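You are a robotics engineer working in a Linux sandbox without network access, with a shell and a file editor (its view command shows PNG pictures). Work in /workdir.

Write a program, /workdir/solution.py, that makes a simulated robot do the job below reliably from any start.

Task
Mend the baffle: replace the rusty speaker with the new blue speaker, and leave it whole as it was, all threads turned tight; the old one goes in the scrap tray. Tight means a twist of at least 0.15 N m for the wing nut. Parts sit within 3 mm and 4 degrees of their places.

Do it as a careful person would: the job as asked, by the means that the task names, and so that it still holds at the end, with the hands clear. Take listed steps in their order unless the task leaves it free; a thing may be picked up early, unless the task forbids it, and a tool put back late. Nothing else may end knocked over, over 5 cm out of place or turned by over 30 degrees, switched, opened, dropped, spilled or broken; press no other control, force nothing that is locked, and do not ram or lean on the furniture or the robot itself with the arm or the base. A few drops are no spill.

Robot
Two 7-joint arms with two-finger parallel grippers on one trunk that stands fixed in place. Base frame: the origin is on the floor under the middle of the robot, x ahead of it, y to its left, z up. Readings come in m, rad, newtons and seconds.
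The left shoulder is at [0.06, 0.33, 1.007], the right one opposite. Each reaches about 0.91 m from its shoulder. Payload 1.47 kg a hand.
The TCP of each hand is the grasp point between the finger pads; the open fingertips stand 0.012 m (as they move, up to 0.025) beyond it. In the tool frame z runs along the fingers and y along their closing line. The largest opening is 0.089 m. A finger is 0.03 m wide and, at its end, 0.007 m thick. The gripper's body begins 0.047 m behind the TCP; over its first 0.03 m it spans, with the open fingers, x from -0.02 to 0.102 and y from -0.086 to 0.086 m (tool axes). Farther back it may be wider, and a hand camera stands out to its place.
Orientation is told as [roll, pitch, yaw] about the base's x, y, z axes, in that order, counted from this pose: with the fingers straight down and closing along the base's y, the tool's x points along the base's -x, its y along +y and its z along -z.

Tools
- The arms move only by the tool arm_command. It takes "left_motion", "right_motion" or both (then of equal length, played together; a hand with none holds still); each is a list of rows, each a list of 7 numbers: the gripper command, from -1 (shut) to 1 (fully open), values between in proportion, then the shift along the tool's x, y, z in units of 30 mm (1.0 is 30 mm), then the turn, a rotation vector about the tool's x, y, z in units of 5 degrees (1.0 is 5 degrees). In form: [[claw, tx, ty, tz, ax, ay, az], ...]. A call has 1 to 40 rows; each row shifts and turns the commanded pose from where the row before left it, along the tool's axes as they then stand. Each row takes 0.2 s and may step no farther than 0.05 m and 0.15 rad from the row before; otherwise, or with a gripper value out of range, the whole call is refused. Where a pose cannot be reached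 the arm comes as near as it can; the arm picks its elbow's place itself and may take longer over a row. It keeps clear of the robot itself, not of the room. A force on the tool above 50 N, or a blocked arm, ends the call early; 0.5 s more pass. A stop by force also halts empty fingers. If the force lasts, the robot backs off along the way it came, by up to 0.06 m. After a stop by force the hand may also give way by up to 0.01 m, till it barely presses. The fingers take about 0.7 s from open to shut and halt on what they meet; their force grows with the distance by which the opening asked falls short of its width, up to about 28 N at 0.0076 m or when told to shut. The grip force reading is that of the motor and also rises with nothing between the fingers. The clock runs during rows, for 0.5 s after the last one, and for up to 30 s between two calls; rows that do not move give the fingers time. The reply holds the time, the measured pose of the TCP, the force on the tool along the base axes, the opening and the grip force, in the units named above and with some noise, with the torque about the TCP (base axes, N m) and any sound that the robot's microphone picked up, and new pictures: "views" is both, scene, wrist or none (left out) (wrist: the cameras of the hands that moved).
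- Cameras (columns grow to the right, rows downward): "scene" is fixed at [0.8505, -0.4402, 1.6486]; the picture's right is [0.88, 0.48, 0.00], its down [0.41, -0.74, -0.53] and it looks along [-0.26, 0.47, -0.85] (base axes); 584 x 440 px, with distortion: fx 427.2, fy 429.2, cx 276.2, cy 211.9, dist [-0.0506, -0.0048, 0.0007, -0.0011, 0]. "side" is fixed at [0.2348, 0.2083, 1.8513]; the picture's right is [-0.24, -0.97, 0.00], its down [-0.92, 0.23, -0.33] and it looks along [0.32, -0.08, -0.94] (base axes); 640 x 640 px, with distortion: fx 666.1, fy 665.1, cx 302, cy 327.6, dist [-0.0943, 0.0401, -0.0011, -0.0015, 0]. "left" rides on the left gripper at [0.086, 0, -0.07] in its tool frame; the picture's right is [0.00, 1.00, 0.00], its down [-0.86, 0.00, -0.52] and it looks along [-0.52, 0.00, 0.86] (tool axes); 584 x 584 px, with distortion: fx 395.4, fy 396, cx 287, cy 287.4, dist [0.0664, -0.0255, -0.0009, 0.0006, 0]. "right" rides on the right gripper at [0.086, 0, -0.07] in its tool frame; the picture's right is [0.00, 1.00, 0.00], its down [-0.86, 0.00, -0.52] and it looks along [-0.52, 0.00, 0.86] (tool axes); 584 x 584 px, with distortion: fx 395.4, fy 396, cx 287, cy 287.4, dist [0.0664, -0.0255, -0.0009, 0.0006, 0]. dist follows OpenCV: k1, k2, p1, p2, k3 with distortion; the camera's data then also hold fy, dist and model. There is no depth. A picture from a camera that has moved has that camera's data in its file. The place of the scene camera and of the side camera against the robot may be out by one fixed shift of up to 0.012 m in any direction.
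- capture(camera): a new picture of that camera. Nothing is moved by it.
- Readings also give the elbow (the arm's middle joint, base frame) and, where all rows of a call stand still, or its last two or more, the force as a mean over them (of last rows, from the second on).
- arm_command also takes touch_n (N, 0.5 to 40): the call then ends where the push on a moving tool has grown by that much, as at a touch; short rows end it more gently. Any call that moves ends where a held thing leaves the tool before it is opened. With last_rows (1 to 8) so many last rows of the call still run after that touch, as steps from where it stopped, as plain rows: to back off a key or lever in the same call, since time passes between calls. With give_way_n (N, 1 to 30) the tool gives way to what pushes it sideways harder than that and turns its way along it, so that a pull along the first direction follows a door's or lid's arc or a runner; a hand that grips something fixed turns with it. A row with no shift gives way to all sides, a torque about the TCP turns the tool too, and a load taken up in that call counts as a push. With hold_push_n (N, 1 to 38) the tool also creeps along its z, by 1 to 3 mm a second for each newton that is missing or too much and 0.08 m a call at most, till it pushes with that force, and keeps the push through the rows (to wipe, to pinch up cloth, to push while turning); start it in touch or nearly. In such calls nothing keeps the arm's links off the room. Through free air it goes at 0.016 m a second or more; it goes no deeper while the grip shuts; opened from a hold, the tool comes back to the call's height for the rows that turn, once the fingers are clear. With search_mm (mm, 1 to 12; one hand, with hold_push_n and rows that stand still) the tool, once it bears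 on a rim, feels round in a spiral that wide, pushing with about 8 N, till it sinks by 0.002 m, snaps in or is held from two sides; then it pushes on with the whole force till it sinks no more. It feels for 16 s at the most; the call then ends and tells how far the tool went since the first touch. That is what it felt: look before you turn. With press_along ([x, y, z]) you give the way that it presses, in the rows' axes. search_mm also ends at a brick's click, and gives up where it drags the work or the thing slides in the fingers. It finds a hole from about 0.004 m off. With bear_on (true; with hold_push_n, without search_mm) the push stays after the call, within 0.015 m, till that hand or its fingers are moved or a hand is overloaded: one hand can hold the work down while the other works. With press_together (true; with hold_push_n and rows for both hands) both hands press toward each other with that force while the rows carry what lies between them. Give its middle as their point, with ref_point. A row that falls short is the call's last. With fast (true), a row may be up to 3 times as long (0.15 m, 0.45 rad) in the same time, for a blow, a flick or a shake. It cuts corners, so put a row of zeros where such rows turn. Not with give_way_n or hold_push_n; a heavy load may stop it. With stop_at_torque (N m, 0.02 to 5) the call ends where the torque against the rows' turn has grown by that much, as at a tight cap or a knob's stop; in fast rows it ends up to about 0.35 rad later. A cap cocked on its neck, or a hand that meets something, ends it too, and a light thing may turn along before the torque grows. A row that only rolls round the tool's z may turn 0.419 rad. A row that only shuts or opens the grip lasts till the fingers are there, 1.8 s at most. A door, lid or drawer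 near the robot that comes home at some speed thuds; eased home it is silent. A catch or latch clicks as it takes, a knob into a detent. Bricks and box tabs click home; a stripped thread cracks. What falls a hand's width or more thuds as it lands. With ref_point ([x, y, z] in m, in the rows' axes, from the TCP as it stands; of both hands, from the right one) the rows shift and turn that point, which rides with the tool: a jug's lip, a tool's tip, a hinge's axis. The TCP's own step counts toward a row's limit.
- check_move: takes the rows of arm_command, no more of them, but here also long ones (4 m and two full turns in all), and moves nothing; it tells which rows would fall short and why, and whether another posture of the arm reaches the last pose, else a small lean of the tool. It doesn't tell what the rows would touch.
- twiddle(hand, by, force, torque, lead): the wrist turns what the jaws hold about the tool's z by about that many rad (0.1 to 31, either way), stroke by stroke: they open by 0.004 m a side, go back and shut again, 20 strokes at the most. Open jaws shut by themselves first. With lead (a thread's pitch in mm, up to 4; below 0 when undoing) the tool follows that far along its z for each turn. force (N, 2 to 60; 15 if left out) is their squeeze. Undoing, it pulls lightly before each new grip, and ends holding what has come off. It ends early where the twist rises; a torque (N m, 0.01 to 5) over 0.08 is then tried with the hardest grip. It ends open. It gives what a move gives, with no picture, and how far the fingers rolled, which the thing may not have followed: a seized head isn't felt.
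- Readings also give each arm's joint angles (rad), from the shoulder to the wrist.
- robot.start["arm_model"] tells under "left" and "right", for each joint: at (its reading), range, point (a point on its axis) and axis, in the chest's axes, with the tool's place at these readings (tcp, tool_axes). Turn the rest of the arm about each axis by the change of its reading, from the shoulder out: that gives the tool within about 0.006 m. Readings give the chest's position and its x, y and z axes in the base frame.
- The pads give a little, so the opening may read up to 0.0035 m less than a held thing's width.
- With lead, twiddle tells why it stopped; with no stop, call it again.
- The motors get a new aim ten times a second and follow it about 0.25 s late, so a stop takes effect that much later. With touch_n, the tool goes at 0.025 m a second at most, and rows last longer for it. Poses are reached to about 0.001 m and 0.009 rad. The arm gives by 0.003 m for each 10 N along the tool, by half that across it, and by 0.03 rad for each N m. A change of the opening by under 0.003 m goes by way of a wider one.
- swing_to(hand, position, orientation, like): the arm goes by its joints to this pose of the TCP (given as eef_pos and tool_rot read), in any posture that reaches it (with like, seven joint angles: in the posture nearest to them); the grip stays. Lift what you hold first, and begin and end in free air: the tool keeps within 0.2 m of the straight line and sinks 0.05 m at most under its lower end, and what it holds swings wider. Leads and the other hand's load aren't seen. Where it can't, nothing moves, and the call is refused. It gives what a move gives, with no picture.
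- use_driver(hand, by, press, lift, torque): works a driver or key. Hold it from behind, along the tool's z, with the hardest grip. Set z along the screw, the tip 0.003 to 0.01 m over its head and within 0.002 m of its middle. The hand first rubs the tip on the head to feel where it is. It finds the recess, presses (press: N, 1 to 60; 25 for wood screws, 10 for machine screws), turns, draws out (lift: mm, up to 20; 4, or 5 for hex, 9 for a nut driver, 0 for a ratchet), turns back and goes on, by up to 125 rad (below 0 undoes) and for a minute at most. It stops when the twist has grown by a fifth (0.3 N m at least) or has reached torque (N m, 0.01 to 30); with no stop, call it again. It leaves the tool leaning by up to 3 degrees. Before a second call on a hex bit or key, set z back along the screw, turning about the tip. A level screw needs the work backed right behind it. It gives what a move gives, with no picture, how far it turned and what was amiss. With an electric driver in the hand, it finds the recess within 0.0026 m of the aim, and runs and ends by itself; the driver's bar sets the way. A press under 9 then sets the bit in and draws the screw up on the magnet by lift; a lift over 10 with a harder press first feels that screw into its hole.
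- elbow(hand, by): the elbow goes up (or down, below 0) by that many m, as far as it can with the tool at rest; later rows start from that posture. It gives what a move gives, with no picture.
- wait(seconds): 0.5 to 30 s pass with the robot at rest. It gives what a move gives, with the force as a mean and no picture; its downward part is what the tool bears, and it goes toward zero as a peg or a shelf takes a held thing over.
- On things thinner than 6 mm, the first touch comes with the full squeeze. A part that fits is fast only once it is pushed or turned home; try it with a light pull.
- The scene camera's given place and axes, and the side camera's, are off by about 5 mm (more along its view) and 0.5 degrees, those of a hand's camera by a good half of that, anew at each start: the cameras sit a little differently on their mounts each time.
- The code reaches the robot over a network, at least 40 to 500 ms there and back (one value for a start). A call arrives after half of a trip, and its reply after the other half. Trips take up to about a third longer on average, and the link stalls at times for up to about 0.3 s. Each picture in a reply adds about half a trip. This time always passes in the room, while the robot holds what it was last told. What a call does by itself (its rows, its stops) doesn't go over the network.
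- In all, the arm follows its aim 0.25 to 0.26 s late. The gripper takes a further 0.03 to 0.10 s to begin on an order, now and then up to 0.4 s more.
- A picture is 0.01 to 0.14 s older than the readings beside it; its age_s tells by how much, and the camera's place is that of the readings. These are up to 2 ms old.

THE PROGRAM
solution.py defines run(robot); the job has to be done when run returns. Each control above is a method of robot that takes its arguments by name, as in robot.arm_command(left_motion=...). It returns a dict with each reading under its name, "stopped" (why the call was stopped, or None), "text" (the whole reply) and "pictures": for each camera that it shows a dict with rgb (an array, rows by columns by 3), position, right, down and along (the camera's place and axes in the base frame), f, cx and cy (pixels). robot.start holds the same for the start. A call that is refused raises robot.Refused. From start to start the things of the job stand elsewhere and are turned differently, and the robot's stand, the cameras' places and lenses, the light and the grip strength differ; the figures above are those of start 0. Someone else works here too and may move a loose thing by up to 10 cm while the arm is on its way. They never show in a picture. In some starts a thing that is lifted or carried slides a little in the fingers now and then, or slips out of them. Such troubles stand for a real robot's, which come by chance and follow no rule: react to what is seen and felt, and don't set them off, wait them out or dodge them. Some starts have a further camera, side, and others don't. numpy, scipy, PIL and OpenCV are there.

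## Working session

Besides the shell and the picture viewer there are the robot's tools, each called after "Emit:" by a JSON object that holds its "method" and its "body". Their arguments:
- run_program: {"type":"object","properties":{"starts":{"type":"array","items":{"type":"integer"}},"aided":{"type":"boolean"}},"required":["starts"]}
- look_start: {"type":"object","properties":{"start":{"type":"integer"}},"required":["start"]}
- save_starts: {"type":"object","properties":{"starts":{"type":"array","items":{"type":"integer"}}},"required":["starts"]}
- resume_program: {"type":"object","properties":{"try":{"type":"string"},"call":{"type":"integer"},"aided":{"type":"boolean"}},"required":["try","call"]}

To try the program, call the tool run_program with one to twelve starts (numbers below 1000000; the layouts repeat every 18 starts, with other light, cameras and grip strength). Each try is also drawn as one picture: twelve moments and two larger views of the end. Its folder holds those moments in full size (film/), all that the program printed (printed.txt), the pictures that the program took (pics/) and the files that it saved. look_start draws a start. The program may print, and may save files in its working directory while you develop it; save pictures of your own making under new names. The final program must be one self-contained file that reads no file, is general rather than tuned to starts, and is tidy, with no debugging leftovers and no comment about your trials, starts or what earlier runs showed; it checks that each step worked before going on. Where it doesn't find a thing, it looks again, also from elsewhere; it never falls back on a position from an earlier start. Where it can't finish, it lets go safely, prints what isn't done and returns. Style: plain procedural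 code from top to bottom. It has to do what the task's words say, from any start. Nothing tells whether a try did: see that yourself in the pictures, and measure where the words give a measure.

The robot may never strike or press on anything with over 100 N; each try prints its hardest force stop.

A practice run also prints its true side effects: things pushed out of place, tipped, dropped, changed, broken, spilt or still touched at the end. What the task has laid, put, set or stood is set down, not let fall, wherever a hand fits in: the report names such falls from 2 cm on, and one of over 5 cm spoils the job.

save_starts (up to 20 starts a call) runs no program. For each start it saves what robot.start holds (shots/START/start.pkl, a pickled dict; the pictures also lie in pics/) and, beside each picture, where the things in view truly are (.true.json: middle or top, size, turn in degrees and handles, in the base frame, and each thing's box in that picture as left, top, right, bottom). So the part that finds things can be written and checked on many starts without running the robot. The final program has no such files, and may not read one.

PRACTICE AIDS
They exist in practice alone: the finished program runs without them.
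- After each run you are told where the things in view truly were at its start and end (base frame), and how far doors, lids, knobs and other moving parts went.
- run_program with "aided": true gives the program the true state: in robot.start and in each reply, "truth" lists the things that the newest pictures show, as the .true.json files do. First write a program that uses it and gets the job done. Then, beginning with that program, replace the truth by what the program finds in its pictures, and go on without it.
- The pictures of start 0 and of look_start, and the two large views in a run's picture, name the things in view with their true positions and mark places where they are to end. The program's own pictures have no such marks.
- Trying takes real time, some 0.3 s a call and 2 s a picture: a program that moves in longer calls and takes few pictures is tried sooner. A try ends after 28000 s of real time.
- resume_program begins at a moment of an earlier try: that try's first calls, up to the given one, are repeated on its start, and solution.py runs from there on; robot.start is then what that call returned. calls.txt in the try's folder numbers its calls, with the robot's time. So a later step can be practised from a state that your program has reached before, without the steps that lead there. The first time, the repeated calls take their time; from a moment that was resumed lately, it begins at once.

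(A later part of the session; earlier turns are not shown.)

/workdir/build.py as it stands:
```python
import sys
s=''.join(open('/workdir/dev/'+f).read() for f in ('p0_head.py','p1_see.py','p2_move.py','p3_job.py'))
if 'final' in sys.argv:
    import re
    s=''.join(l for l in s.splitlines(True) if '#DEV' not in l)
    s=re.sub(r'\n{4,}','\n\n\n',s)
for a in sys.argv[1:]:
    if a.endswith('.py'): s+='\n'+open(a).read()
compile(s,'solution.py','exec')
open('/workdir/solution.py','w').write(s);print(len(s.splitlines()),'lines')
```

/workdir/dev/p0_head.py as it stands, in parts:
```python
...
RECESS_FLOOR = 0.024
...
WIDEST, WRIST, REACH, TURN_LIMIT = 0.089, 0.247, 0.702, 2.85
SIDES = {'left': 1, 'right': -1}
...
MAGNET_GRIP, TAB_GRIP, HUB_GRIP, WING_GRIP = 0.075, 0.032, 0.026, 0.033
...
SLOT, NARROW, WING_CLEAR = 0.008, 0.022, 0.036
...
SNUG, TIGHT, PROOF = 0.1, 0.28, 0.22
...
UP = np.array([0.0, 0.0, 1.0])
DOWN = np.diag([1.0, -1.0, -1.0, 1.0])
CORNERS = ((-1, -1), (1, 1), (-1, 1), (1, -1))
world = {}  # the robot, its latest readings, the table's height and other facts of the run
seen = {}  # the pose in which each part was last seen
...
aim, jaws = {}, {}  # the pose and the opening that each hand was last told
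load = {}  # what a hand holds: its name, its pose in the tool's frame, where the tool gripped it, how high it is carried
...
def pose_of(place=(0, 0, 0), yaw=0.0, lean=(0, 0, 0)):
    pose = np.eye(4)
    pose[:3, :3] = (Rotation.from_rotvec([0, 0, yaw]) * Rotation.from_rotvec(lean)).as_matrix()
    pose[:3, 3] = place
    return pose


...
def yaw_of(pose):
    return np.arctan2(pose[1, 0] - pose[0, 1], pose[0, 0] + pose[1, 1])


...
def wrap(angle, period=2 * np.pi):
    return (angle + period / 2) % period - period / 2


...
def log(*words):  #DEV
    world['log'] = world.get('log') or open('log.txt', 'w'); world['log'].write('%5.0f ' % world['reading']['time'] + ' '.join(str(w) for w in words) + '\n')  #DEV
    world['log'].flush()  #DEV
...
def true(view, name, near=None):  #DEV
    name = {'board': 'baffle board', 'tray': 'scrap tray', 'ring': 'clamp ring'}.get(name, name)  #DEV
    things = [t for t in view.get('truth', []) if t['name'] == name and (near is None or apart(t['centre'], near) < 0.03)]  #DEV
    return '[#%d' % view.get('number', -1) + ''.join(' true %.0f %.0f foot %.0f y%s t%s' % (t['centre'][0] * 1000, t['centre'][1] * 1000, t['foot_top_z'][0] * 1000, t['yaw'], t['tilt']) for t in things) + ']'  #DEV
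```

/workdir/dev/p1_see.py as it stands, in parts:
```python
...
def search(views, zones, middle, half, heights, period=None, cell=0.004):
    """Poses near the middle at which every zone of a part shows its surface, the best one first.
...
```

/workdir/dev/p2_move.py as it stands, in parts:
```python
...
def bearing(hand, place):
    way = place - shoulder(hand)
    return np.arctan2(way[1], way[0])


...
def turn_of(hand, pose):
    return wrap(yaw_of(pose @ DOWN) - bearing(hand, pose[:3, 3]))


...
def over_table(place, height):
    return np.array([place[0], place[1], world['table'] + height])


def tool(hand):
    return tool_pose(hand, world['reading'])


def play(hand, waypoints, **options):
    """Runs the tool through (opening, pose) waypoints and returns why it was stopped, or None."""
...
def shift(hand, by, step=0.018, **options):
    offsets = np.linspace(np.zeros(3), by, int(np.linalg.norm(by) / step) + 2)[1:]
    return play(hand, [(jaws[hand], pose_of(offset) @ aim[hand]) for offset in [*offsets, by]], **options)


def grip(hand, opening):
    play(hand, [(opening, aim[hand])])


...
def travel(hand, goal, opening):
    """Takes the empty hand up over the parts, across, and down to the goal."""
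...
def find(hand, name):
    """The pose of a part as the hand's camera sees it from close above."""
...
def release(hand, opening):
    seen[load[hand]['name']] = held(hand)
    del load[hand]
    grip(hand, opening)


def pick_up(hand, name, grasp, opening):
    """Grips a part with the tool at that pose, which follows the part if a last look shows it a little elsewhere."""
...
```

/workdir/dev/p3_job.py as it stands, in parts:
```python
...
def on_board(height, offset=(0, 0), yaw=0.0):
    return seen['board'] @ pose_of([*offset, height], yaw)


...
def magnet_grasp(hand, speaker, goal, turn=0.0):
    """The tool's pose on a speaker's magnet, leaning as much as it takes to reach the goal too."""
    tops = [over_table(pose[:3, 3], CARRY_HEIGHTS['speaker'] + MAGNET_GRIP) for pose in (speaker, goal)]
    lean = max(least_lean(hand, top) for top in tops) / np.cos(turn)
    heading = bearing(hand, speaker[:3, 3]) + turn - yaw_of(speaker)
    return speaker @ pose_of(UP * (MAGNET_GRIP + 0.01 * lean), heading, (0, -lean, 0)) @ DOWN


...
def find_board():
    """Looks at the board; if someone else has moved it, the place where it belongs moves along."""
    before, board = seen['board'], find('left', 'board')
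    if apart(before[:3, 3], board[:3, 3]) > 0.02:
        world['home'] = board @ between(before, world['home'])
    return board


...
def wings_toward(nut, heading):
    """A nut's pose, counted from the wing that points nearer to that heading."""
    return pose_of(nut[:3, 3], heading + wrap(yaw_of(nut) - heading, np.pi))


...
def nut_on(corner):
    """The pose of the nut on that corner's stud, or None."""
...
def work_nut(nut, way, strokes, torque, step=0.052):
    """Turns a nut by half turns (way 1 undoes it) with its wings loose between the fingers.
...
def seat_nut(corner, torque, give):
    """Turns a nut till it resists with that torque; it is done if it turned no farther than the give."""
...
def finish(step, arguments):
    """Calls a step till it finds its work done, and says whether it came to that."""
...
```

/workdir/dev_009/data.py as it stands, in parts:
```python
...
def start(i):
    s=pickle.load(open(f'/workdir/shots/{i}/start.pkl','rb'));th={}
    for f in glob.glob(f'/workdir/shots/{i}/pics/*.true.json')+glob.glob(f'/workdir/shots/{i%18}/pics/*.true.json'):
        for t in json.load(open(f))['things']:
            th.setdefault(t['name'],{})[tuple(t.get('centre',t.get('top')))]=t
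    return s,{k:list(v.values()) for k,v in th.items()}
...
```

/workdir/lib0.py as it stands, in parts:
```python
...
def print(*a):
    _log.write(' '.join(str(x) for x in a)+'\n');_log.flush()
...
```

```bash
cd /workdir; cat > dev/x_torque.py <<'E'
def curve(corner, way, top, most=30, d=0.08):
    find_board()
    nut = nut_on(corner)
    place, facing = nut[:3, 3] + UP * WING_GRIP, bearing('left', nut[:3, 3])
    travel('left', pose_of(place, yaw_of(wings_toward(nut, facing - way * 1.0))) @ DOWN, WING_CLEAR)
    grip('left', SLOT)
    y0 = yaw_of(tool('left') @ DOWN); out = []
    for k in range(most):
        goal = aim['left'] @ pose_of(yaw=-way * d)
        play('left', [(SLOT, goal)] * 2)
        T = [world['reading']['left_ft_torque'][2]]
        for _ in range(2):
            world['reading'] = world['robot'].wait(seconds=0.5); world['calls'] += 1
            T.append(world['reading']['left_ft_torque'][2])
        out.append('%.2f:%.2f' % (abs(wrap(yaw_of(tool('left') @ DOWN) - y0)), np.mean(T)))
        if 'crack' in world['reading']['text']: out.append('CRACK')
        if abs(np.mean(T)) > top or abs(turn_of('left', aim['left'])) > 2.7: break
    log('CURVE', corner, way, ' '.join(out))
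    grip('left', WING_CLEAR)
    nut_on(corner)

def slide_test(lift_by, by):
    find('left', 'board')
    goal = pose_of(by) @ seen['board']
    pick_up('left', 'board', magnet_grasp('left', on_board(RECESS_FLOOR), goal), WIDEST)
    log('SLIDE', lift_by, by)
    shift('left', UP * lift_by, step=0.001)
    for k in range(4):
        shift('left', np.array(by) / 4, step=0.004, touch_n=35)
    shift('left', -UP * lift_by, step=0.001)
    release('left', WIDEST)
    seen['board'] = pose_of(over_table(seen['board'][:3, 3], 0), yaw_of(seen['board']))
    find('left', 'board')

def run(robot):
    world.update(robot=robot, reading=robot.start, table=0.74)
    world['fixed cameras'] = [name for name in robot.start['pictures'] if name not in SIDES]
    for hand in SIDES:
        aim[hand], jaws[hand] = tool(hand), WIDEST
    for step in (survey, board_in_reach, calibrate):
        finish(step, ())
    x = world['home'][0, 3]
    if x > 0.69:
        for lift_by in (0.0, 0.0015, 0.003):
            slide_test(lift_by, [0.07, -0.02, 0])
            slide_test(lift_by, [-0.07, 0.02, 0])
        curve(CORNERS[0], 1, 1.0, 20)
        curve(CORNERS[1], -1, 0.9, 30, 0.12)
        curve(CORNERS[1], -1, 0.9, 30, 0.12)
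        curve(CORNERS[1], -1, 0.9, 30, 0.12)
        return
    for corner in CORNERS:
        find_board()
        work_nut(nut_on(corner), 1, 3, 0.7)
    tight = 0.28 if x > 0.63 else 0.4
    for torque in (SNUG, tight):
        for corner in CORNERS:
            log('PASS', corner, torque)
            seat_nut(corner, torque, np.inf)
    for corner in CORNERS:
        curve(corner, -1, 0.45, 10)
E
python build.py dev/x_torque.py
```

```text
1337 lines
```

Emit:
{"method": "run_program", "body": {"starts": [6,4,14], "aided": true}}

```text
start 6: the program ran to its end; ended at 808 s after 560 calls; force stops 0; side effects: none; picture: runs/011_start6/film.png
truly, at the start (base frame, m): baffle board middle [0.706, 0.104, 0.764], turned -93.0 degrees; blue speaker middle [0.704, 0.474, 0.78], turned -157.0 degrees; clamp ring middle [0.706, 0.104, 0.783], turned -93.0 degrees; wing nut middle [0.772, 0.031, 0.782], turned -93.0 degrees; wing nut middle [0.779, 0.17, 0.782], turned -93.0 degrees; wing nut middle [0.64, 0.177, 0.782], turned -93.0 degrees; wing nut middle [0.633, 0.038, 0.782], turned -93.0 degrees; rusty speaker middle [0.706, 0.104, 0.804], turned -93.0 degrees; scrap top [0.671, -0.234, 0.744], turned -88.0 degrees; scrap tray middle [0.671, -0.234, 0.755], turned -88.0 degrees
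truly, at the end (base frame, m): baffle board middle [0.616, 0.125, 0.764], turned -96.0 degrees; blue speaker middle [0.704, 0.474, 0.78], turned -157.0 degrees; clamp ring middle [0.615, 0.125, 0.783], turned -96.0 degrees; wing nut middle [0.678, 0.049, 0.782], turned -96.0 degrees; wing nut middle [0.692, 0.187, 0.782], turned 76.0 degrees; wing nut middle [0.554, 0.201, 0.782], turned -96.0 degrees; wing nut middle [0.54, 0.063, 0.782], turned -14.0 degrees; rusty speaker middle [0.616, 0.125, 0.804], turned -96.0 degrees; scrap top [0.671, -0.234, 0.744], turned -88.0 degrees; leaflet middle [0.99, 0.056, 0.873], turned -95.0 degrees; scrap tray middle [0.671, -0.234, 0.755], turned -88.0 degrees

start 4: the program ran to its end; ended at 706 s after 432 calls; force stops 0; side effects: none; picture: runs/011_start4/film.png
truly, at the start (base frame, m): baffle board middle [0.638, 0.089, 0.764], turned -82.0 degrees; blue speaker middle [0.679, 0.391, 0.78], turned -85.0 degrees; clamp ring middle [0.638, 0.089, 0.783], turned -82.0 degrees; wing nut middle [0.716, 0.03, 0.782], turned -82.0 degrees; wing nut middle [0.698, 0.167, 0.782], turned -82.0 degrees; wing nut middle [0.561, 0.149, 0.782], turned -82.0 degrees; wing nut middle [0.579, 0.012, 0.782], turned -82.0 degrees; rusty speaker middle [0.638, 0.089, 0.804], turned -82.0 degrees; scrap top [0.625, -0.247, 0.744], turned -83.0 degrees; scrap tray middle [0.625, -0.247, 0.755], turned -83.0 degrees
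truly, at the end (base frame, m): baffle board middle [0.605, 0.101, 0.764], turned -83.0 degrees; blue speaker middle [0.679, 0.391, 0.78], turned -85.0 degrees; clamp ring middle [0.605, 0.101, 0.783], turned -84.0 degrees; wing nut middle [0.682, 0.04, 0.782], turned -165.0 degrees; wing nut middle [0.666, 0.178, 0.782], turned -158.0 degrees; wing nut middle [0.528, 0.162, 0.782], turned 147.0 degrees; wing nut middle [0.544, 0.024, 0.782], turned 151.0 degrees; rusty speaker middle [0.605, 0.101, 0.804], turned -83.0 degrees; scrap top [0.625, -0.247, 0.744], turned -83.0 degrees; leaflet middle [0.914, 0.099, 0.873], turned -92.0 degrees; scrap tray middle [0.625, -0.247, 0.755], turned -83.0 degrees

start 14: the program ran to its end; ended at 741 s after 414 calls; force stops 0; side effects: none; picture: runs/011_start14/film.png
truly, at the start (base frame, m): baffle board middle [0.568, 0.23, 0.764], turned -96.0 degrees; blue speaker middle [0.563, 0.518, 0.78], turned -113.0 degrees; clamp ring middle [0.568, 0.23, 0.783], turned -96.0 degrees; wing nut middle [0.629, 0.153, 0.782], turned -96.0 degrees; wing nut middle [0.644, 0.291, 0.782], turned -96.0 degrees; wing nut middle [0.507, 0.307, 0.782], turned -96.0 degrees; wing nut middle [0.491, 0.169, 0.782], turned -96.0 degrees; rusty speaker middle [0.568, 0.23, 0.804], turned -96.0 degrees; scrap top [0.581, -0.095, 0.744], turned -69.0 degrees; scrap tray middle [0.581, -0.095, 0.755], turned -69.0 degrees
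truly, at the end (base frame, m): baffle board middle [0.568, 0.23, 0.764], turned -97.0 degrees; blue speaker middle [0.563, 0.518, 0.78], turned -113.0 degrees; clamp ring middle [0.568, 0.23, 0.783], turned -97.0 degrees; wing nut middle [0.629, 0.154, 0.782], turned 135.0 degrees; wing nut middle [0.644, 0.291, 0.782], turned 171.0 degrees; wing nut middle [0.507, 0.307, 0.782], turned 108.0 degrees; wing nut middle [0.491, 0.169, 0.782], turned 120.0 degrees; rusty speaker middle [0.568, 0.23, 0.804], turned -97.0 degrees; scrap top [0.581, -0.095, 0.744], turned -69.0 degrees; leaflet middle [0.862, 0.17, 0.873], turned -92.0 degrees; scrap tray middle [0.581, -0.095, 0.755], turned -69.0 degrees
```

```bash
cd /workdir; for s in 6 4 14; do echo == $s; grep -h "CURVE\|PASS\|turned\|nut on" runs/011_start$s/log.txt | cut -c1-420 | sed 's/stopped in row.*//'; done; awk '/SLIDE/{f=1} /nut on/{f=0} f' runs/011_start6/log.txt | grep "SLIDE\|gf 2" | cut -c1-180
```

```text
== 6
  295   nut on (-1, -1) (539.8 62.4 774.0 y84.5 t0.0) overlap 0.72 [#178 true 540 63 foot 775 y-96.0 t0]
  377 CURVE (-1, -1) 1 0.08:-0.01 0.15:-0.01 0.24:-0.06 0.31:-0.07 0.39:-0.04 0.48:-0.05 0.56:-0.03 0.64:-0.02 0.72:-0.02 0.80:-0.03 0.88:-0.01 0.96:-0.03 1.03:-0.03 1.12:-0.01 1.20:-0.03 1.28:-0.02 1.36:-0.01 1.44:-0.01 1.52:-0.01 1.59:-0.03
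  382   nut on (-1, -1) (539.8 62.4 774.3 y164.1 t0.0) overlap 0.57 [#245 true 540 63 foot 775 y-14.0 t0]
  395   nut on (1, 1) (691.4 186.2 774.2 y83.3 t0.0) overlap 0.71 [#253 true 692 187 foot 775 y-96.0 t0]
  521 CURVE (1, 1) -1 0.11:0.01 0.24:0.01 0.35:0.08 0.48:0.03 0.59:0.08 0.72:0.10 0.84:0.09 0.96:0.11 1.07:0.08 1.19:0.12 1.32:0.14 1.43:0.17 1.55:0.16 1.67:0.19 1.79:0.24 1.91:0.24 2.03:0.22 2.15:0.23 2.27:0.26 2.39:0.28 2.51:0.29 2.63:0.30 2.75:0.34 2.87:0.36 2.99:0.38 3.11:0.11 3.05:0.25 2.94:0.29 2.81:0.40 2.69:0.46
  526   nut on (1, 1) (691.4 186.2 773.4 y88.1 t0.0) overlap 0.71 [#350 true 692 187 foot 775 y89.0 t0]
  539   nut on (1, 1) (691.2 186.4 773.2 y88.1 t0.0) overlap 0.71 [#358 true 692 187 foot 775 y89.0 t0]
  663 CURVE (1, 1) -1 0.12:0.01 0.24:0.01 0.35:0.27 0.47:0.27 0.59:0.30 0.71:0.37 0.83:0.42 0.95:0.37 1.07:0.30 1.19:0.34 1.31:0.33 1.44:0.29 1.55:0.23 1.67:0.19 1.80:0.04 1.92:0.11 2.04:0.04 2.16:0.03 2.28:-0.07 2.40:-0.13 2.52:-0.19 2.65:-0.29 2.77:-0.39 2.89:-0.28 3.00:-0.14 3.13:0.01 3.04:0.01 2.92:-0.02 2.80:0.01 2.68:0.08
  668   nut on (1, 1) (691.2 186.4 773.6 y78.0 t0.0) overlap 0.72 [#455 true 692 187 foot 775 y78.0 t0]
  681   nut on (1, 1) (691.4 186.2 773.4 y78.0 t0.0) overlap 0.70 [#463 true 692 187 foot 775 y78.0 t0]
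  802 CURVE (1, 1) -1 0.12:0.00 0.24:0.03 0.36:0.16 0.48:0.26 0.59:0.33 0.71:0.38 0.83:0.36 0.95:0.36 1.08:0.25 1.20:0.28 1.32:0.26 1.44:0.18 1.56:0.17 1.68:0.08 1.80:0.13 1.92:0.04 2.04:0.00 2.16:-0.11 2.29:-0.14 2.41:-0.24 2.53:-0.32 2.65:-0.32 2.77:-0.21 2.88:-0.09 3.00:0.01 3.12:0.01 3.05:0.02 2.93:0.01 2.81:0.12 2.69:0.19
  807   nut on (1, 1) (691.4 186.2 773.6 y74.7 t0.0) overlap 0.71 [#560 true 692 187 foot 775 y76.0 t0]
== 4
  102   nut on (-1, -1) (544.4 24.2 775.2 y-81.7 t0.0) overlap 0.73 [#64 true 544 24 foot 775 y-83.0 t0]
  124   turned 8.58 None
  135   nut on (1, 1) (666.0 178.0 775.2 y97.3 t0.0) overlap 0.77 [#81 true 666 178 foot 775 y-83.0 t0]
  158   turned 8.91 None
  170   nut on (-1, 1) (528.3 161.9 775.2 y97.6 t0.0) overlap 0.76 [#98 true 528 162 foot 775 y-83.0 t0]
  193   turned 8.80 None
  205   nut on (1, -1) (681.8 40.4 774.6 y97.7 t0.0) overlap 0.75 [#115 true 682 40 foot 775 y-83.0 t0]
  226   turned 8.72 None
  226 PASS (-1, -1) 0.1
  238   nut on (-1, -1) (544.5 24.3 776.1 y56.4 t0.0) overlap 0.75 [#132 true 544 24 foot 776 y54.0 t0]
  267   turned 10.12 
  267 PASS (1, 1) 0.1
  279   nut on (1, 1) (665.9 178.1 775.9 y72.8 t0.0) overlap 0.77 [#151 true 666 178 foot 776 y72.0 t0]
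  302   turned 8.23 
  302 PASS (-1, 1) 0.1
  314   nut on (-1, 1) (528.0 162.0 775.7 y65.4 t0.0) overlap 0.78 [#168 true 528 162 foot 776 y65.0 t0]
  342   turned 9.59 
  342 PASS (1, -1) 0.1
  354   nut on (1, -1) (682.1 40.1 775.9 y63.1 t0.0) overlap 0.79 [#187 true 682 40 foot 776 y63.0 t0]
  376   turned 8.80 
  376 PASS (-1, -1) 0.28
  388   nut on (-1, -1) (544.3 24.1 774.8 y9.6 t0.0) overlap 0.74 [#204 true 544 24 foot 775 y-172.0 t0]
  397   turned 0.40 
  397 PASS (1, 1) 0.28
  409   nut on (1, 1) (666.0 178.0 775.4 y134.9 t0.0) overlap 0.73 [#217 true 666 178 foot 775 y-46.0 t0]
  426   turned 1.36 
  426 PASS (-1, 1) 0.28
  438   nut on (-1, 1) (528.2 162.0 774.6 y39.6 t0.0) overlap 0.75 [#232 true 528 162 foot 775 y-144.0 t0]
  450   turned 0.99 
  450 PASS (1, -1) 0.28
  462   nut on (1, -1) (682.0 40.5 774.8 y84.6 t0.0) overlap 0.76 [#245 true 682 40 foot 775 y-96.0 t0]
  478   turned 0.93 
  489   nut on (-1, -1) (544.5 24.3 775.0 y-8.6 t0.0) overlap 0.64 [#260 true 544 24 foot 775 y169.0 t0]
  530 CURVE (-1, -1) -1 0.08:-0.01 0.15:0.00 0.24:0.02 0.31:0.09 0.39:0.17 0.47:0.23 0.55:0.22 0.63:0.24 0.71:0.23 0.79:0.25
  533   nut on (-1, -1) (544.5 24.3 774.6 y153.2 t0.0) overlap 0.62 [#297 true 544 24 foot 775 y151.0 t0]
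  546   nut on (1, 1) (665.9 178.2 774.6 y61.9 t0.0) overlap 0.76 [#305 true 666 178 foot 775 y-119.0 t0]
  586 CURVE (1, 1) -1 0.08:0.01 0.16:0.00 0.24:0.04 0.32:0.13 0.40:0.15 0.48:0.14 0.55:0.15 0.63:0.16 0.71:0.19 0.80:0.21
  590   nut on (1, 1) (665.9 178.2 774.8 y-159.6 t0.0) overlap 0.71 [#342 true 666 178 foot 775 y-158.0 t0]
  602   nut on (-1, 1) (528.1 162.0 774.8 y-13.0 t0.0) overlap 0.64 [#350 true 528 162 foot 775 y166.0 t0]
  643 CURVE (-1, 1) -1 0.08:0.00 0.16:0.01 0.24:0.06 0.31:0.12 0.40:0.15 0.47:0.23 0.55:0.23 0.63:0.22 0.71:0.24 0.79:0.25
  647   nut on (-1, 1) (528.1 162.0 774.8 y-31.3 t0.0) overlap 0.66 [#387 true 528 162 foot 775 y147.0 t0]
  660   nut on (1, -1) (681.8 40.3 774.1 y37.4 t0.0) overlap 0.78 [#395 true 682 40 foot 775 y-144.0 t0]
  701 CURVE (1, -1) -1 0.08:0.01 0.16:-0.00 0.24:0.00 0.32:0.09 0.40:0.14 0.48:0.16 0.55:0.18 0.63:0.19 0.72:0.19 0.79:0.22
  705   nut on (1, -1) (681.8 40.3 774.3 y-165.7 t0.0) overlap 0.73 [#432 true 682 40 foot 775 y-165.0 t0]
== 14
   88   nut on (-1, -1) (490.5 169.7 773.6 y85.0 t0.0) overlap 0.73 [#50 true 491 169 foot 775 y-96.0 t0]
  112   turned 9.01 None
  125   nut on (1, 1) (644.4 291.8 774.3 y83.9 t0.0) overlap 0.75 [#67 true 644 291 foot 775 y-96.0 t0]
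  147   turned 6.28 None
  161   nut on (-1, 1) (506.5 307.1 774.3 y82.7 t0.0) overlap 0.75 [#84 true 507 307 foot 775 y-96.0 t0]
  184   turned 6.28 None
  197   nut on (1, -1) (628.8 153.9 773.8 y82.6 t0.0) overlap 0.76 [#101 true 629 153 foot 775 y-96.0 t0]
  221   turned 9.11 None
  221 PASS (-1, -1) 0.1
  234   nut on (-1, -1) (490.9 169.4 775.3 y69.4 t0.0) overlap 0.75 [#118 true 491 169 foot 776 y69.0 t0]
  264   turned 10.24 
  264 PASS (1, 1) 0.1
  276   nut on (1, 1) (644.2 291.7 774.9 y85.8 t0.0) overlap 0.76 [#137 true 644 291 foot 776 y-95.0 t0]
  294   turned 5.72 
  294 PASS (-1, 1) 0.1
  307   nut on (-1, 1) (506.4 307.1 775.1 y81.4 t0.0) overlap 0.76 [#152 true 507 307 foot 776 y-98.0 t0]
  329   turned 6.77 
  329 PASS (1, -1) 0.1
  342   nut on (1, -1) (628.7 154.2 775.5 y71.8 t0.0) overlap 0.73 [#169 true 629 153 foot 776 y70.0 t0]
  366   turned 9.24 
  366 PASS (-1, -1) 0.4
  379   nut on (-1, -1) (490.8 169.7 773.6 y17.2 t0.0) overlap 0.66 [#186 true 491 169 foot 775 y-164.0 t0]
  391   turned 1.23 
  391 PASS (1, 1) 0.4
  404   nut on (1, 1) (644.1 292.0 774.0 y110.6 t0.0) overlap 0.76 [#199 true 644 291 foot 775 y-70.0 t0]
  424   turned 1.68 
  424 PASS (-1, 1) 0.4
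  436   nut on (-1, 1) (506.5 307.5 774.0 y40.9 t0.0) overlap 0.69 [#214 true 507 307 foot 775 y-140.0 t0]
  451   turned 1.94 
  451 PASS (1, -1) 0.4
  464   nut on (1, -1) (628.9 154.1 774.3 y79.5 t0.0) overlap 0.74 [#227 true 629 154 foot 775 y-101.0 t0]
  484   turned 1.80 
  497   nut on (-1, -1) (490.8 169.9 773.8 y-43.0 t0.0) overlap 0.63 [#242 true 491 169 foot 775 y135.0 t0]
  543 CURVE (-1, -1) -1 0.08:-0.01 0.16:-0.01 0.24:0.02 0.32:0.06 0.40:0.15 0.47:0.19 0.55:0.22 0.64:0.26 0.71:0.30 0.79:0.29
  548   nut on (-1, -1) (490.8 169.9 774.0 y121.1 t0.0) overlap 0.67 [#279 true 491 169 foot 775 y120.0 t0]
  562   nut on (1, 1) (644.0 291.9 773.4 y16.0 t0.0) overlap 0.59 [#287 true 644 291 foot 775 y-160.0 t0]
  607 CURVE (1, 1) -1 0.07:0.02 0.15:0.07 0.23:0.08 0.31:0.11 0.39:0.13 0.47:0.15 0.55:0.17 0.63:0.20 0.71:0.20 0.79:0.23
  611   nut on (1, 1) (644.0 291.9 773.2 y169.3 t0.0) overlap 0.56 [#324 true 644 291 foot 775 y171.0 t0]
  625   nut on (-1, 1) (506.5 307.8 774.2 y117.7 t0.0) overlap 0.74 [#332 true 507 307 foot 775 y118.0 t0]
  672 CURVE (-1, 1) -1 0.08:0.03 0.16:0.04 0.24:0.07 0.32:0.17 0.39:0.24 0.47:0.27 0.55:0.34 0.63:0.29 0.71:0.31 0.79:0.42
  678   nut on (-1, 1) (506.5 307.8 774.3 y107.2 t0.0) overlap 0.73 [#369 true 507 307 foot 775 y108.0 t0]
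  691   nut on (1, -1) (628.2 154.0 772.8 y164.1 t0.0) overlap 0.53 [#377 true 629 154 foot 775 y165.0 t0]
  736 CURVE (1, -1) -1 0.08:-0.00 0.16:0.00 0.23:0.30 0.31:0.32 0.39:0.32 0.47:0.31 0.55:0.32 0.63:0.36 0.71:0.37 0.79:0.37
  740   nut on (1, -1) (628.2 154.0 773.4 y-42.0 t0.0) overlap 0.61 [#414 true 629 154 foot 775 y135.0 t0]
  114 SLIDE 0.0 [0.07, -0.02, 0]
  116     . 66 l 2 (623.2 128.1 838.6 y-19.6 t0.4) miss [ 0.3  0.5 -0. ] F [1.4, 4.6, 1.7] T [-0.54, 0.34, -0.19] op 52.1 gf 25 j7 0.08
  118     . 67 l 6 (635.3 121.9 838.2 y-19.8 t1.0) miss [-5.2 -0.9 -0.4] F [-7.8, 4.1, 2.7] T [-0.39, 0.38, -0.14] op 52.1 gf 26 j7 0.08
  120     . 68 l 6 (653.2 116.3 838.0 y-19.8 t0.8) miss [-3.  -1.2 -0.5] F [-7.6, 2.9, 2.7] T [-0.11, 0.26, -0.12] op 52.1 gf 26 j7 0.07
  122     . 69 l 6 (671.6 109.9 837.3 y-19.8 t0.6) miss [-1.  -2.2 -1. ] F [-6.0, 1.5, 1.4] T [0.53, -0.13, 0.21] op 52.1 gf 26 j7 0.07
  124     . 70 l 6 (688.8 104.8 836.8 y-19.9 t0.6) miss [-1.  -1.5 -1.2] F [-5.4, 0.9, -0.2] T [0.39, -0.11, 0.4] op 52.1 gf 25 j7 0.06
  125     . 71 l 2 (688.8 104.8 836.8 y-19.9 t0.7) miss [-0.6 -1.  -0.7] F [-5.3, 1.0, -0.1] T [0.59, -0.12, 0.17] op 52.1 gf 26 j7 0.06
  144     . 84 l 1 (686.9 105.6 839.5 y-19.8 t0.3) miss [0.2 0.1 0.3] F [0.2, -0.2, 0.2] T [-0.45, 0.15, -0.42] op 51.8 gf 26 j7 0.06
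  144 SLIDE 0.0 [-0.07, 0.02, 0]
  145     . 85 l 2 (686.9 105.6 839.4 y-19.8 t0.3) miss [0.1 0.1 0.1] F [0.6, 0.0, -0.4] T [-0.42, 0.17, -0.46] op 51.8 gf 26 j7 0.06
  147     . 86 l 6 (671.0 111.1 839.4 y-19.8 t0.3) miss [1.7 0.6 0.1] F [4.7, -1.5, -0.6] T [-0.44, 0.06, -0.35] op 51.8 gf 26 j7 0.07
  149     . 87 l 6 (654.6 115.6 839.4 y-19.8 t0.4) miss [ 2.2 -0.1  0. ] F [7.1, -3.1, -0.4] T [0.27, -0.28, 0.16] op 51.8 gf 26 j7 0.07
  151     . 88 l 6 (637.2 121.5 839.5 y-19.7 t0.5) miss [1.5 0.8 0.1] F [6.3, -1.0, 0.3] T [-0.61, 0.09, -0.14] op 51.8 gf 26 j7 0.07
  153     . 89 l 6 (620.1 126.8 839.6 y-19.7 t0.3) miss [1.4 0.8 0.2] F [5.3, -3.0, 0.8] T [0.5, -0.37, 0.17] op 51.8 gf 26 j7 0.08
  154     . 90 l 2 (619.8 126.8 839.8 y-19.7 t0.3) miss [0.6 0.5 0.3] F [3.2, -0.9, 0.4] T [-0.43, 0.16, -0.35] op 51.8 gf 26 j7 0.08
  174     . 103 l 1 (619.9 126.7 838.9 y-20.1 t0.1) miss [0.1 0.2 0.1] F [0.4, 0.7, 0.2] T [-0.51, 0.17, -0.39] op 52.2 gf 26 j7 0.07
  174 SLIDE 0.0015 [0.07, -0.02, 0]
  175     . 104 l 3 (619.8 126.7 838.9 y-20.1 t0.2) miss [-0.1  0.1 -1.5] F [-0.1, -1.6, -1.9] T [0.57, -0.26, 0.22] op 52.2 gf 26 j7 0.07
  177     . 105 l 6 (635.2 121.6 838.7 y-20.2 t0.6) miss [-2.1 -0.  -1.1] F [-6.7, 2.7, 0.0] T [-0.47, 0.4, -0.18] op 52.2 gf 26 j7 0.07
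  179     . 106 l 6 (652.4 116.1 838.4 y-20.2 t0.6) miss [-1.7 -0.5 -1. ] F [-5.9, 2.5, -1.8] T [-0.38, 0.25, -0.34] op 52.2 gf 26 j7 0.07
  181     . 107 l 6 (669.0 111.6 838.2 y-20.1 t0.7) miss [-2.   0.2 -0.9] F [-8.4, 2.5, 0.6] T [-0.29, 0.37, -0.3] op 52.2 gf 26 j7 0.06
  183     . 108 l 6 (687.2 107.2 838.0 y-20.2 t0.5) miss [-0.6  0.7 -0.8] F [-6.5, 2.8, 0.2] T [0.24, 0.0, 0.12] op 52.2 gf 26 j7 0.05
  185     . 109 l 3 (687.3 107.1 838.0 y-20.1 t0.5) miss [-0.3  0.4  1. ] F [-7.1, 2.0, 0.0] T [0.37, -0.02, 0.39] op 52.2 gf 26 j7 0.05
  204     . 122 l 1 (686.1 107.8 838.5 y-19.4 t0.2) miss [ 0.1  0.2 -0.3] F [0.5, 0.3, -0.1] T [-0.39, 0.18, -0.47] op 52.0 gf 26 j7 0.07
  204 SLIDE 0.0015 [-0.07, 0.02, 0]
  206     . 123 l 3 (686.1 107.8 838.5 y-19.3 t0.2) miss [ 0.   0.1 -1.7] F [1.7, -0.1, -2.9] T [-0.53, 0.23, -0.15] op 52.0 gf 26 j7 0.07
  208     . 124 l 6 (669.1 113.3 839.0 y-19.3 t0.2) miss [ 0.5  0.6 -0.6] F [2.4, -1.8, -5.6] T [0.35, -0.2, 0.26] op 52.0 gf 26 j7 0.07
  210     . 125 l 6 (653.4 117.7 838.9 y-19.3 t0.3) miss [ 2.1 -0.2 -0.5] F [3.9, -1.6, -6.0] T [0.52, -0.2, 0.08] op 52.0 gf 26 j7 0.07
  212     . 126 l 6 (636.2 122.6 839.3 y-19.3 t0.2) miss [ 1.7 -0.2  0.1] F [4.1, -0.6, -5.4] T [0.32, -0.32, 0.2] op 52.0 gf 26 j7 0.08
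  214     . 127 l 6 (619.3 127.7 839.5 y-19.3 t0.4) miss [ 1.7 -0.1  0.3] F [4.7, -1.2, -6.8] T [0.38, -0.21, 0.29] op 52.0 gf 25 j7 0.08
  216     . 128 l 3 (618.8 127.7 839.7 y-19.2 t0.4) miss [ 0.6 -0.   1.9] F [2.9, 0.5, -0.4] T [-0.39, 0.13, -0.32] op 52.0 gf 26 j7 0.08
  235     . 141 l 1 (619.0 127.5 839.3 y-19.6 t0.1) miss [0.1 0.5 0.4] F [0.5, -0.5, 0.2] T [-0.47, 0.17, -0.3] op 52.0 gf 26 j7 0.07
  235 SLIDE 0.003 [0.07, -0.02, 0]
  237     . 142 l 5 (618.8 127.5 839.4 y-19.6 t0.1) miss [-0.2  0.3 -2.7] F [1.3, 1.5, -2.5] T [-0.54, 0.13, -0.14] op 52.0 gf 26 j7 0.07
  239     . 143 l 6 (632.7 123.0 839.2 y-19.7 t0.8) miss [-3.7  0.7 -1.9] F [-6.9, 2.3, -1.4] T [0.53, -0.1, 0.36] op 52.0 gf 26 j7 0.07
  241     . 144 l 6 (651.5 116.4 839.2 y-19.7 t0.7) miss [-1.1 -1.1 -1.3] F [-6.3, 2.3, -2.5] T [-0.19, 0.3, -0.17] op 52.0 gf 26 j7 0.07
  243     . 145 l 6 (667.5 111.9 839.2 y-19.7 t0.7) miss [-2.2 -0.2 -0.8] F [-7.4, 3.0, -0.9] T [-0.42, 0.33, -0.15] op 52.0 gf 26 j7 0.06
  245     . 146 l 6 (685.3 106.6 839.1 y-19.7 t0.7) miss [-1.1 -0.5 -0.6] F [-6.8, 2.7, -2.2] T [0.21, 0.09, 0.18] op 52.0 gf 26 j7 0.06
  247     . 147 l 5 (685.4 106.6 839.0 y-19.7 t0.5) miss [-0.6 -0.3  2.5] F [-6.2, 0.5, 1.4] T [0.41, 0.02, 0.4] op 52.0 gf 26 j7 0.06
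  266     . 160 l 1 (685.5 106.3 838.0 y-19.6 t0.1) miss [ 0.8  0.4 -0.3] F [-1.9, 1.8, 0.6] T [0.4, -0.17, 0.42] op 52.0 gf 26 j7 0.06
  266 SLIDE 0.003 [-0.07, 0.02, 0]
  268     . 161 l 5 (685.5 106.3 838.0 y-19.5 t0.2) miss [ 0.5  0.2 -3.2] F [3.2, 2.3, -3.1] T [-0.37, 0.1, -0.38] op 52.0 gf 26 j7 0.06
  270     . 162 l 6 (668.5 109.5 838.2 y-19.5 t0.2) miss [ 0.8 -1.6 -1.9] F [3.7, -1.2, -1.3] T [0.28, -0.5, 0.5] op 52.0 gf 26 j7 0.07
  272     . 163 l 6 (651.3 114.8 838.4 y-19.6 t0.2) miss [ 0.8 -0.8 -1. ] F [6.5, -1.3, -8.7] T [0.03, -0.01, -0.02] op 52.0 gf 25 j7 0.07
  274     . 164 l 6 (633.0 119.8 838.5 y-19.5 t0.1) miss [-0.3 -0.5 -0.6] F [5.2, -2.3, -5.5] T [0.24, -0.27, 0.26] op 52.0 gf 26 j7 0.07
  276     . 165 l 6 (616.2 124.6 839.0 y-19.6 t0.2) miss [ 0.5 -0.5  0.1] F [4.6, -1.3, -5.5] T [-0.46, 0.11, -0.12] op 51.8 gf 26 j7 0.07
  278     . 166 l 5 (615.8 124.6 839.3 y-19.4 t0.2) miss [-0.1 -0.3  3.4] F [1.4, -3.3, 0.2] T [0.57, -0.3, 0.3] op 51.8 gf 26 j7 0.08
```

View /workdir/runs/011_start6/film.png

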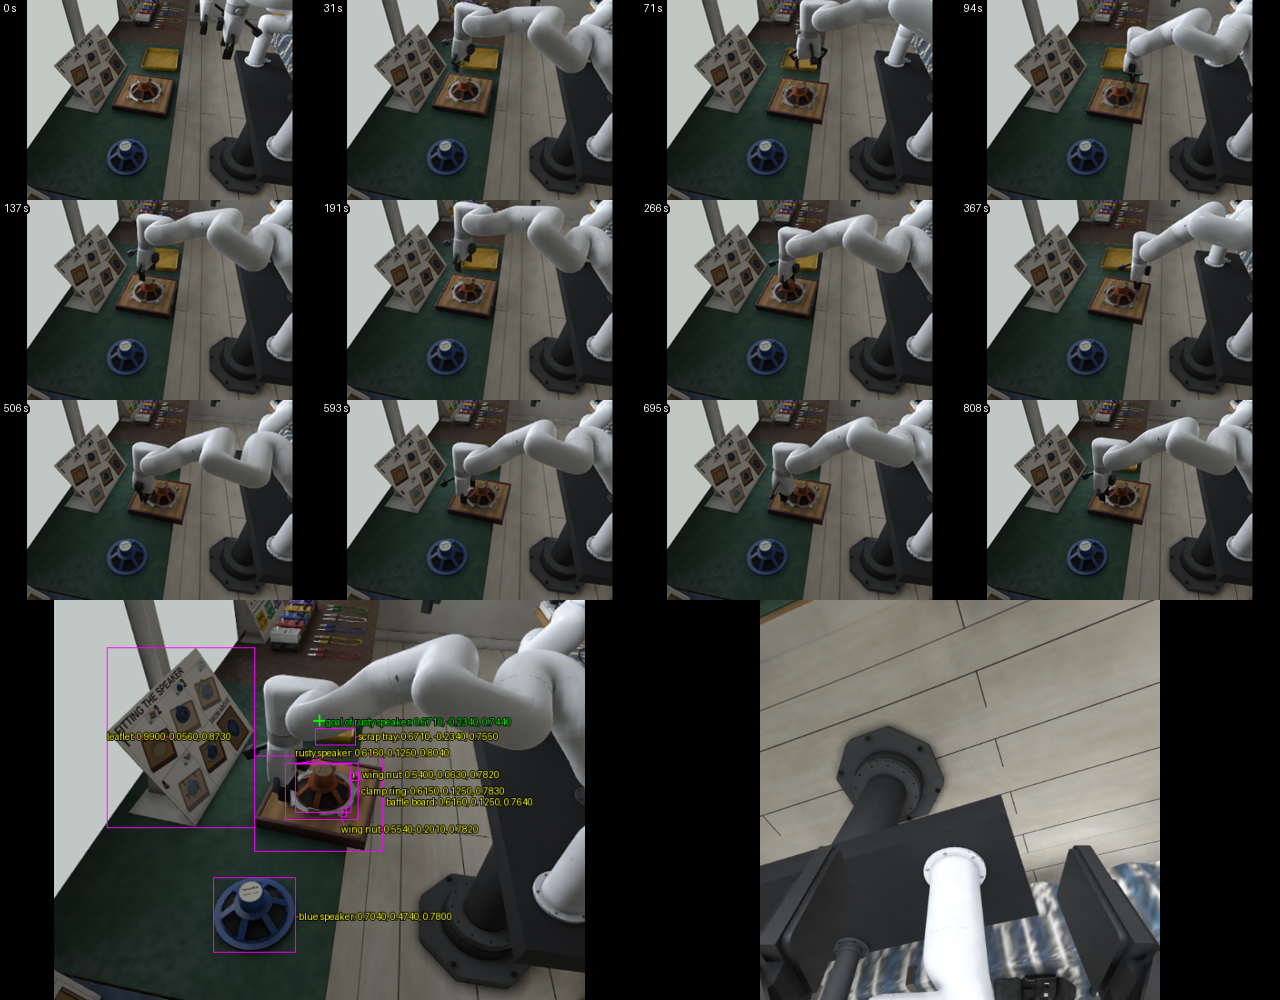

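```bash
cd /workdir; python - <<'E'
import re,glob,numpy as np,json
for s in (2,4,5,6,7,8,9,11,12,13,14,15):
    T=[];G=[]
    for l in open(f'runs/010_start{s}/log.txt'):
        m=re.search(r'T \[(.*?)\] op ([\d.]+) gf (\d+)',l)
        if m and float(m.group(2))>80: T.append([float(x) for x in m.group(1).split(',')])
        if m and 11<float(m.group(2))<12.5 and int(m.group(3))>15: G.append(int(m.group(3)))
    print(s,np.mean(T,0).round(3),np.std(T,0).round(3),np.median(G))
d=json.load(open('shots/0/pics/000_side.true.json'))
for t in (d if isinstance(d,list) else d['things']): print(t)
E
```

```text
2 [0.    0.001 0.002] [0.021 0.022 0.019] 28.0
4 [-0.003 -0.001 -0.003] [0.021 0.02  0.02 ] 27.0
5 [ 0.002 -0.002 -0.001] [0.021 0.02  0.022] 28.0
6 [0.002 0.003 0.002] [0.02  0.02  0.022] 26.0
7 [ 0.001 -0.003  0.001] [0.02  0.023 0.022] 28.0
8 [ 0.    -0.002  0.   ] [0.018 0.022 0.02 ] 26.0
9 [-0.002 -0.001  0.001] [0.021 0.02  0.022] 28.0
11 [ 0.001 -0.001  0.001] [0.021 0.019 0.023] 28.0
12 [-0.     0.001  0.001] [0.02  0.023 0.021] 28.0
13 [ 0.003 -0.001  0.002] [0.019 0.019 0.019] 27.0
14 [ 0.004  0.    -0.003] [0.019 0.022 0.019] 28.0
15 [ 0.005 -0.001 -0.002] [0.019 0.02  0.021] 28.0
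{'name': 'baffle board', 'centre': [0.621, 0.197, 0.764], 'size': [0.274, 0.274, 0.049], 'yaw': -103.0, 'tilt': 0, 'foot_top_z': [0.74, 0.789], 'box': [171, 255, 334, 413]}
{'name': 'blue speaker', 'centre': [0.645, 0.507, 0.78], 'size': [0.165, 0.165, 0.081], 'yaw': -34.0, 'tilt': 0, 'foot_top_z': [0.74, 0.821], 'handles': [[0.645, 0.507, 0.804]], 'box': [29, 319, 78, 383]}
{'name': 'clamp ring', 'centre': [0.621, 0.197, 0.783], 'size': [0.174, 0.174, 0.022], 'yaw': -103.0, 'tilt': 0, 'foot_top_z': [0.772, 0.794], 'box': [199, 278, 302, 379]}
{'name': 'wing nut', 'centre': [0.674, 0.114, 0.782], 'size': [0.026, 0.012, 0.014], 'yaw': -103.0, 'tilt': 0, 'foot_top_z': [0.775, 0.789], 'box': [283, 286, 298, 294]}
{'name': 'wing nut', 'centre': [0.704, 0.249, 0.782], 'size': [0.026, 0.012, 0.014], 'yaw': -103.0, 'tilt': 0, 'foot_top_z': [0.775, 0.789], 'box': [203, 288, 218, 296]}
{'name': 'wing nut', 'centre': [0.569, 0.28, 0.782], 'size': [0.026, 0.012, 0.014], 'yaw': -103.0, 'tilt': 0, 'foot_top_z': [0.775, 0.789], 'box': [200, 365, 217, 373]}
{'name': 'wing nut', 'centre': [0.538, 0.145, 0.782], 'size': [0.026, 0.012, 0.014], 'yaw': -103.0, 'tilt': 0, 'foot_top_z': [0.775, 0.789], 'box': [284, 363, 300, 370]}
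{'name': 'rusty speaker', 'centre': [0.621, 0.197, 0.804], 'size': [0.165, 0.165, 0.081], 'yaw': -103.0, 'tilt': 0, 'foot_top_z': [0.764, 0.845], 'handles': [[0.621, 0.197, 0.828]], 'box': [208, 290, 294, 370]}
{'name': 'scrap', 'top': [0.625, -0.173, 0.744], 'size': [0.214, 0.214], 'yaw': -64.0}
{'name': 'scrap tray', 'centre': [0.625, -0.173, 0.755], 'size': [0.22, 0.22, 0.03], 'yaw': -64.0, 'tilt': 0, 'foot_top_z': [0.74, 0.77], 'box': [368, 205, 514, 357]}
```

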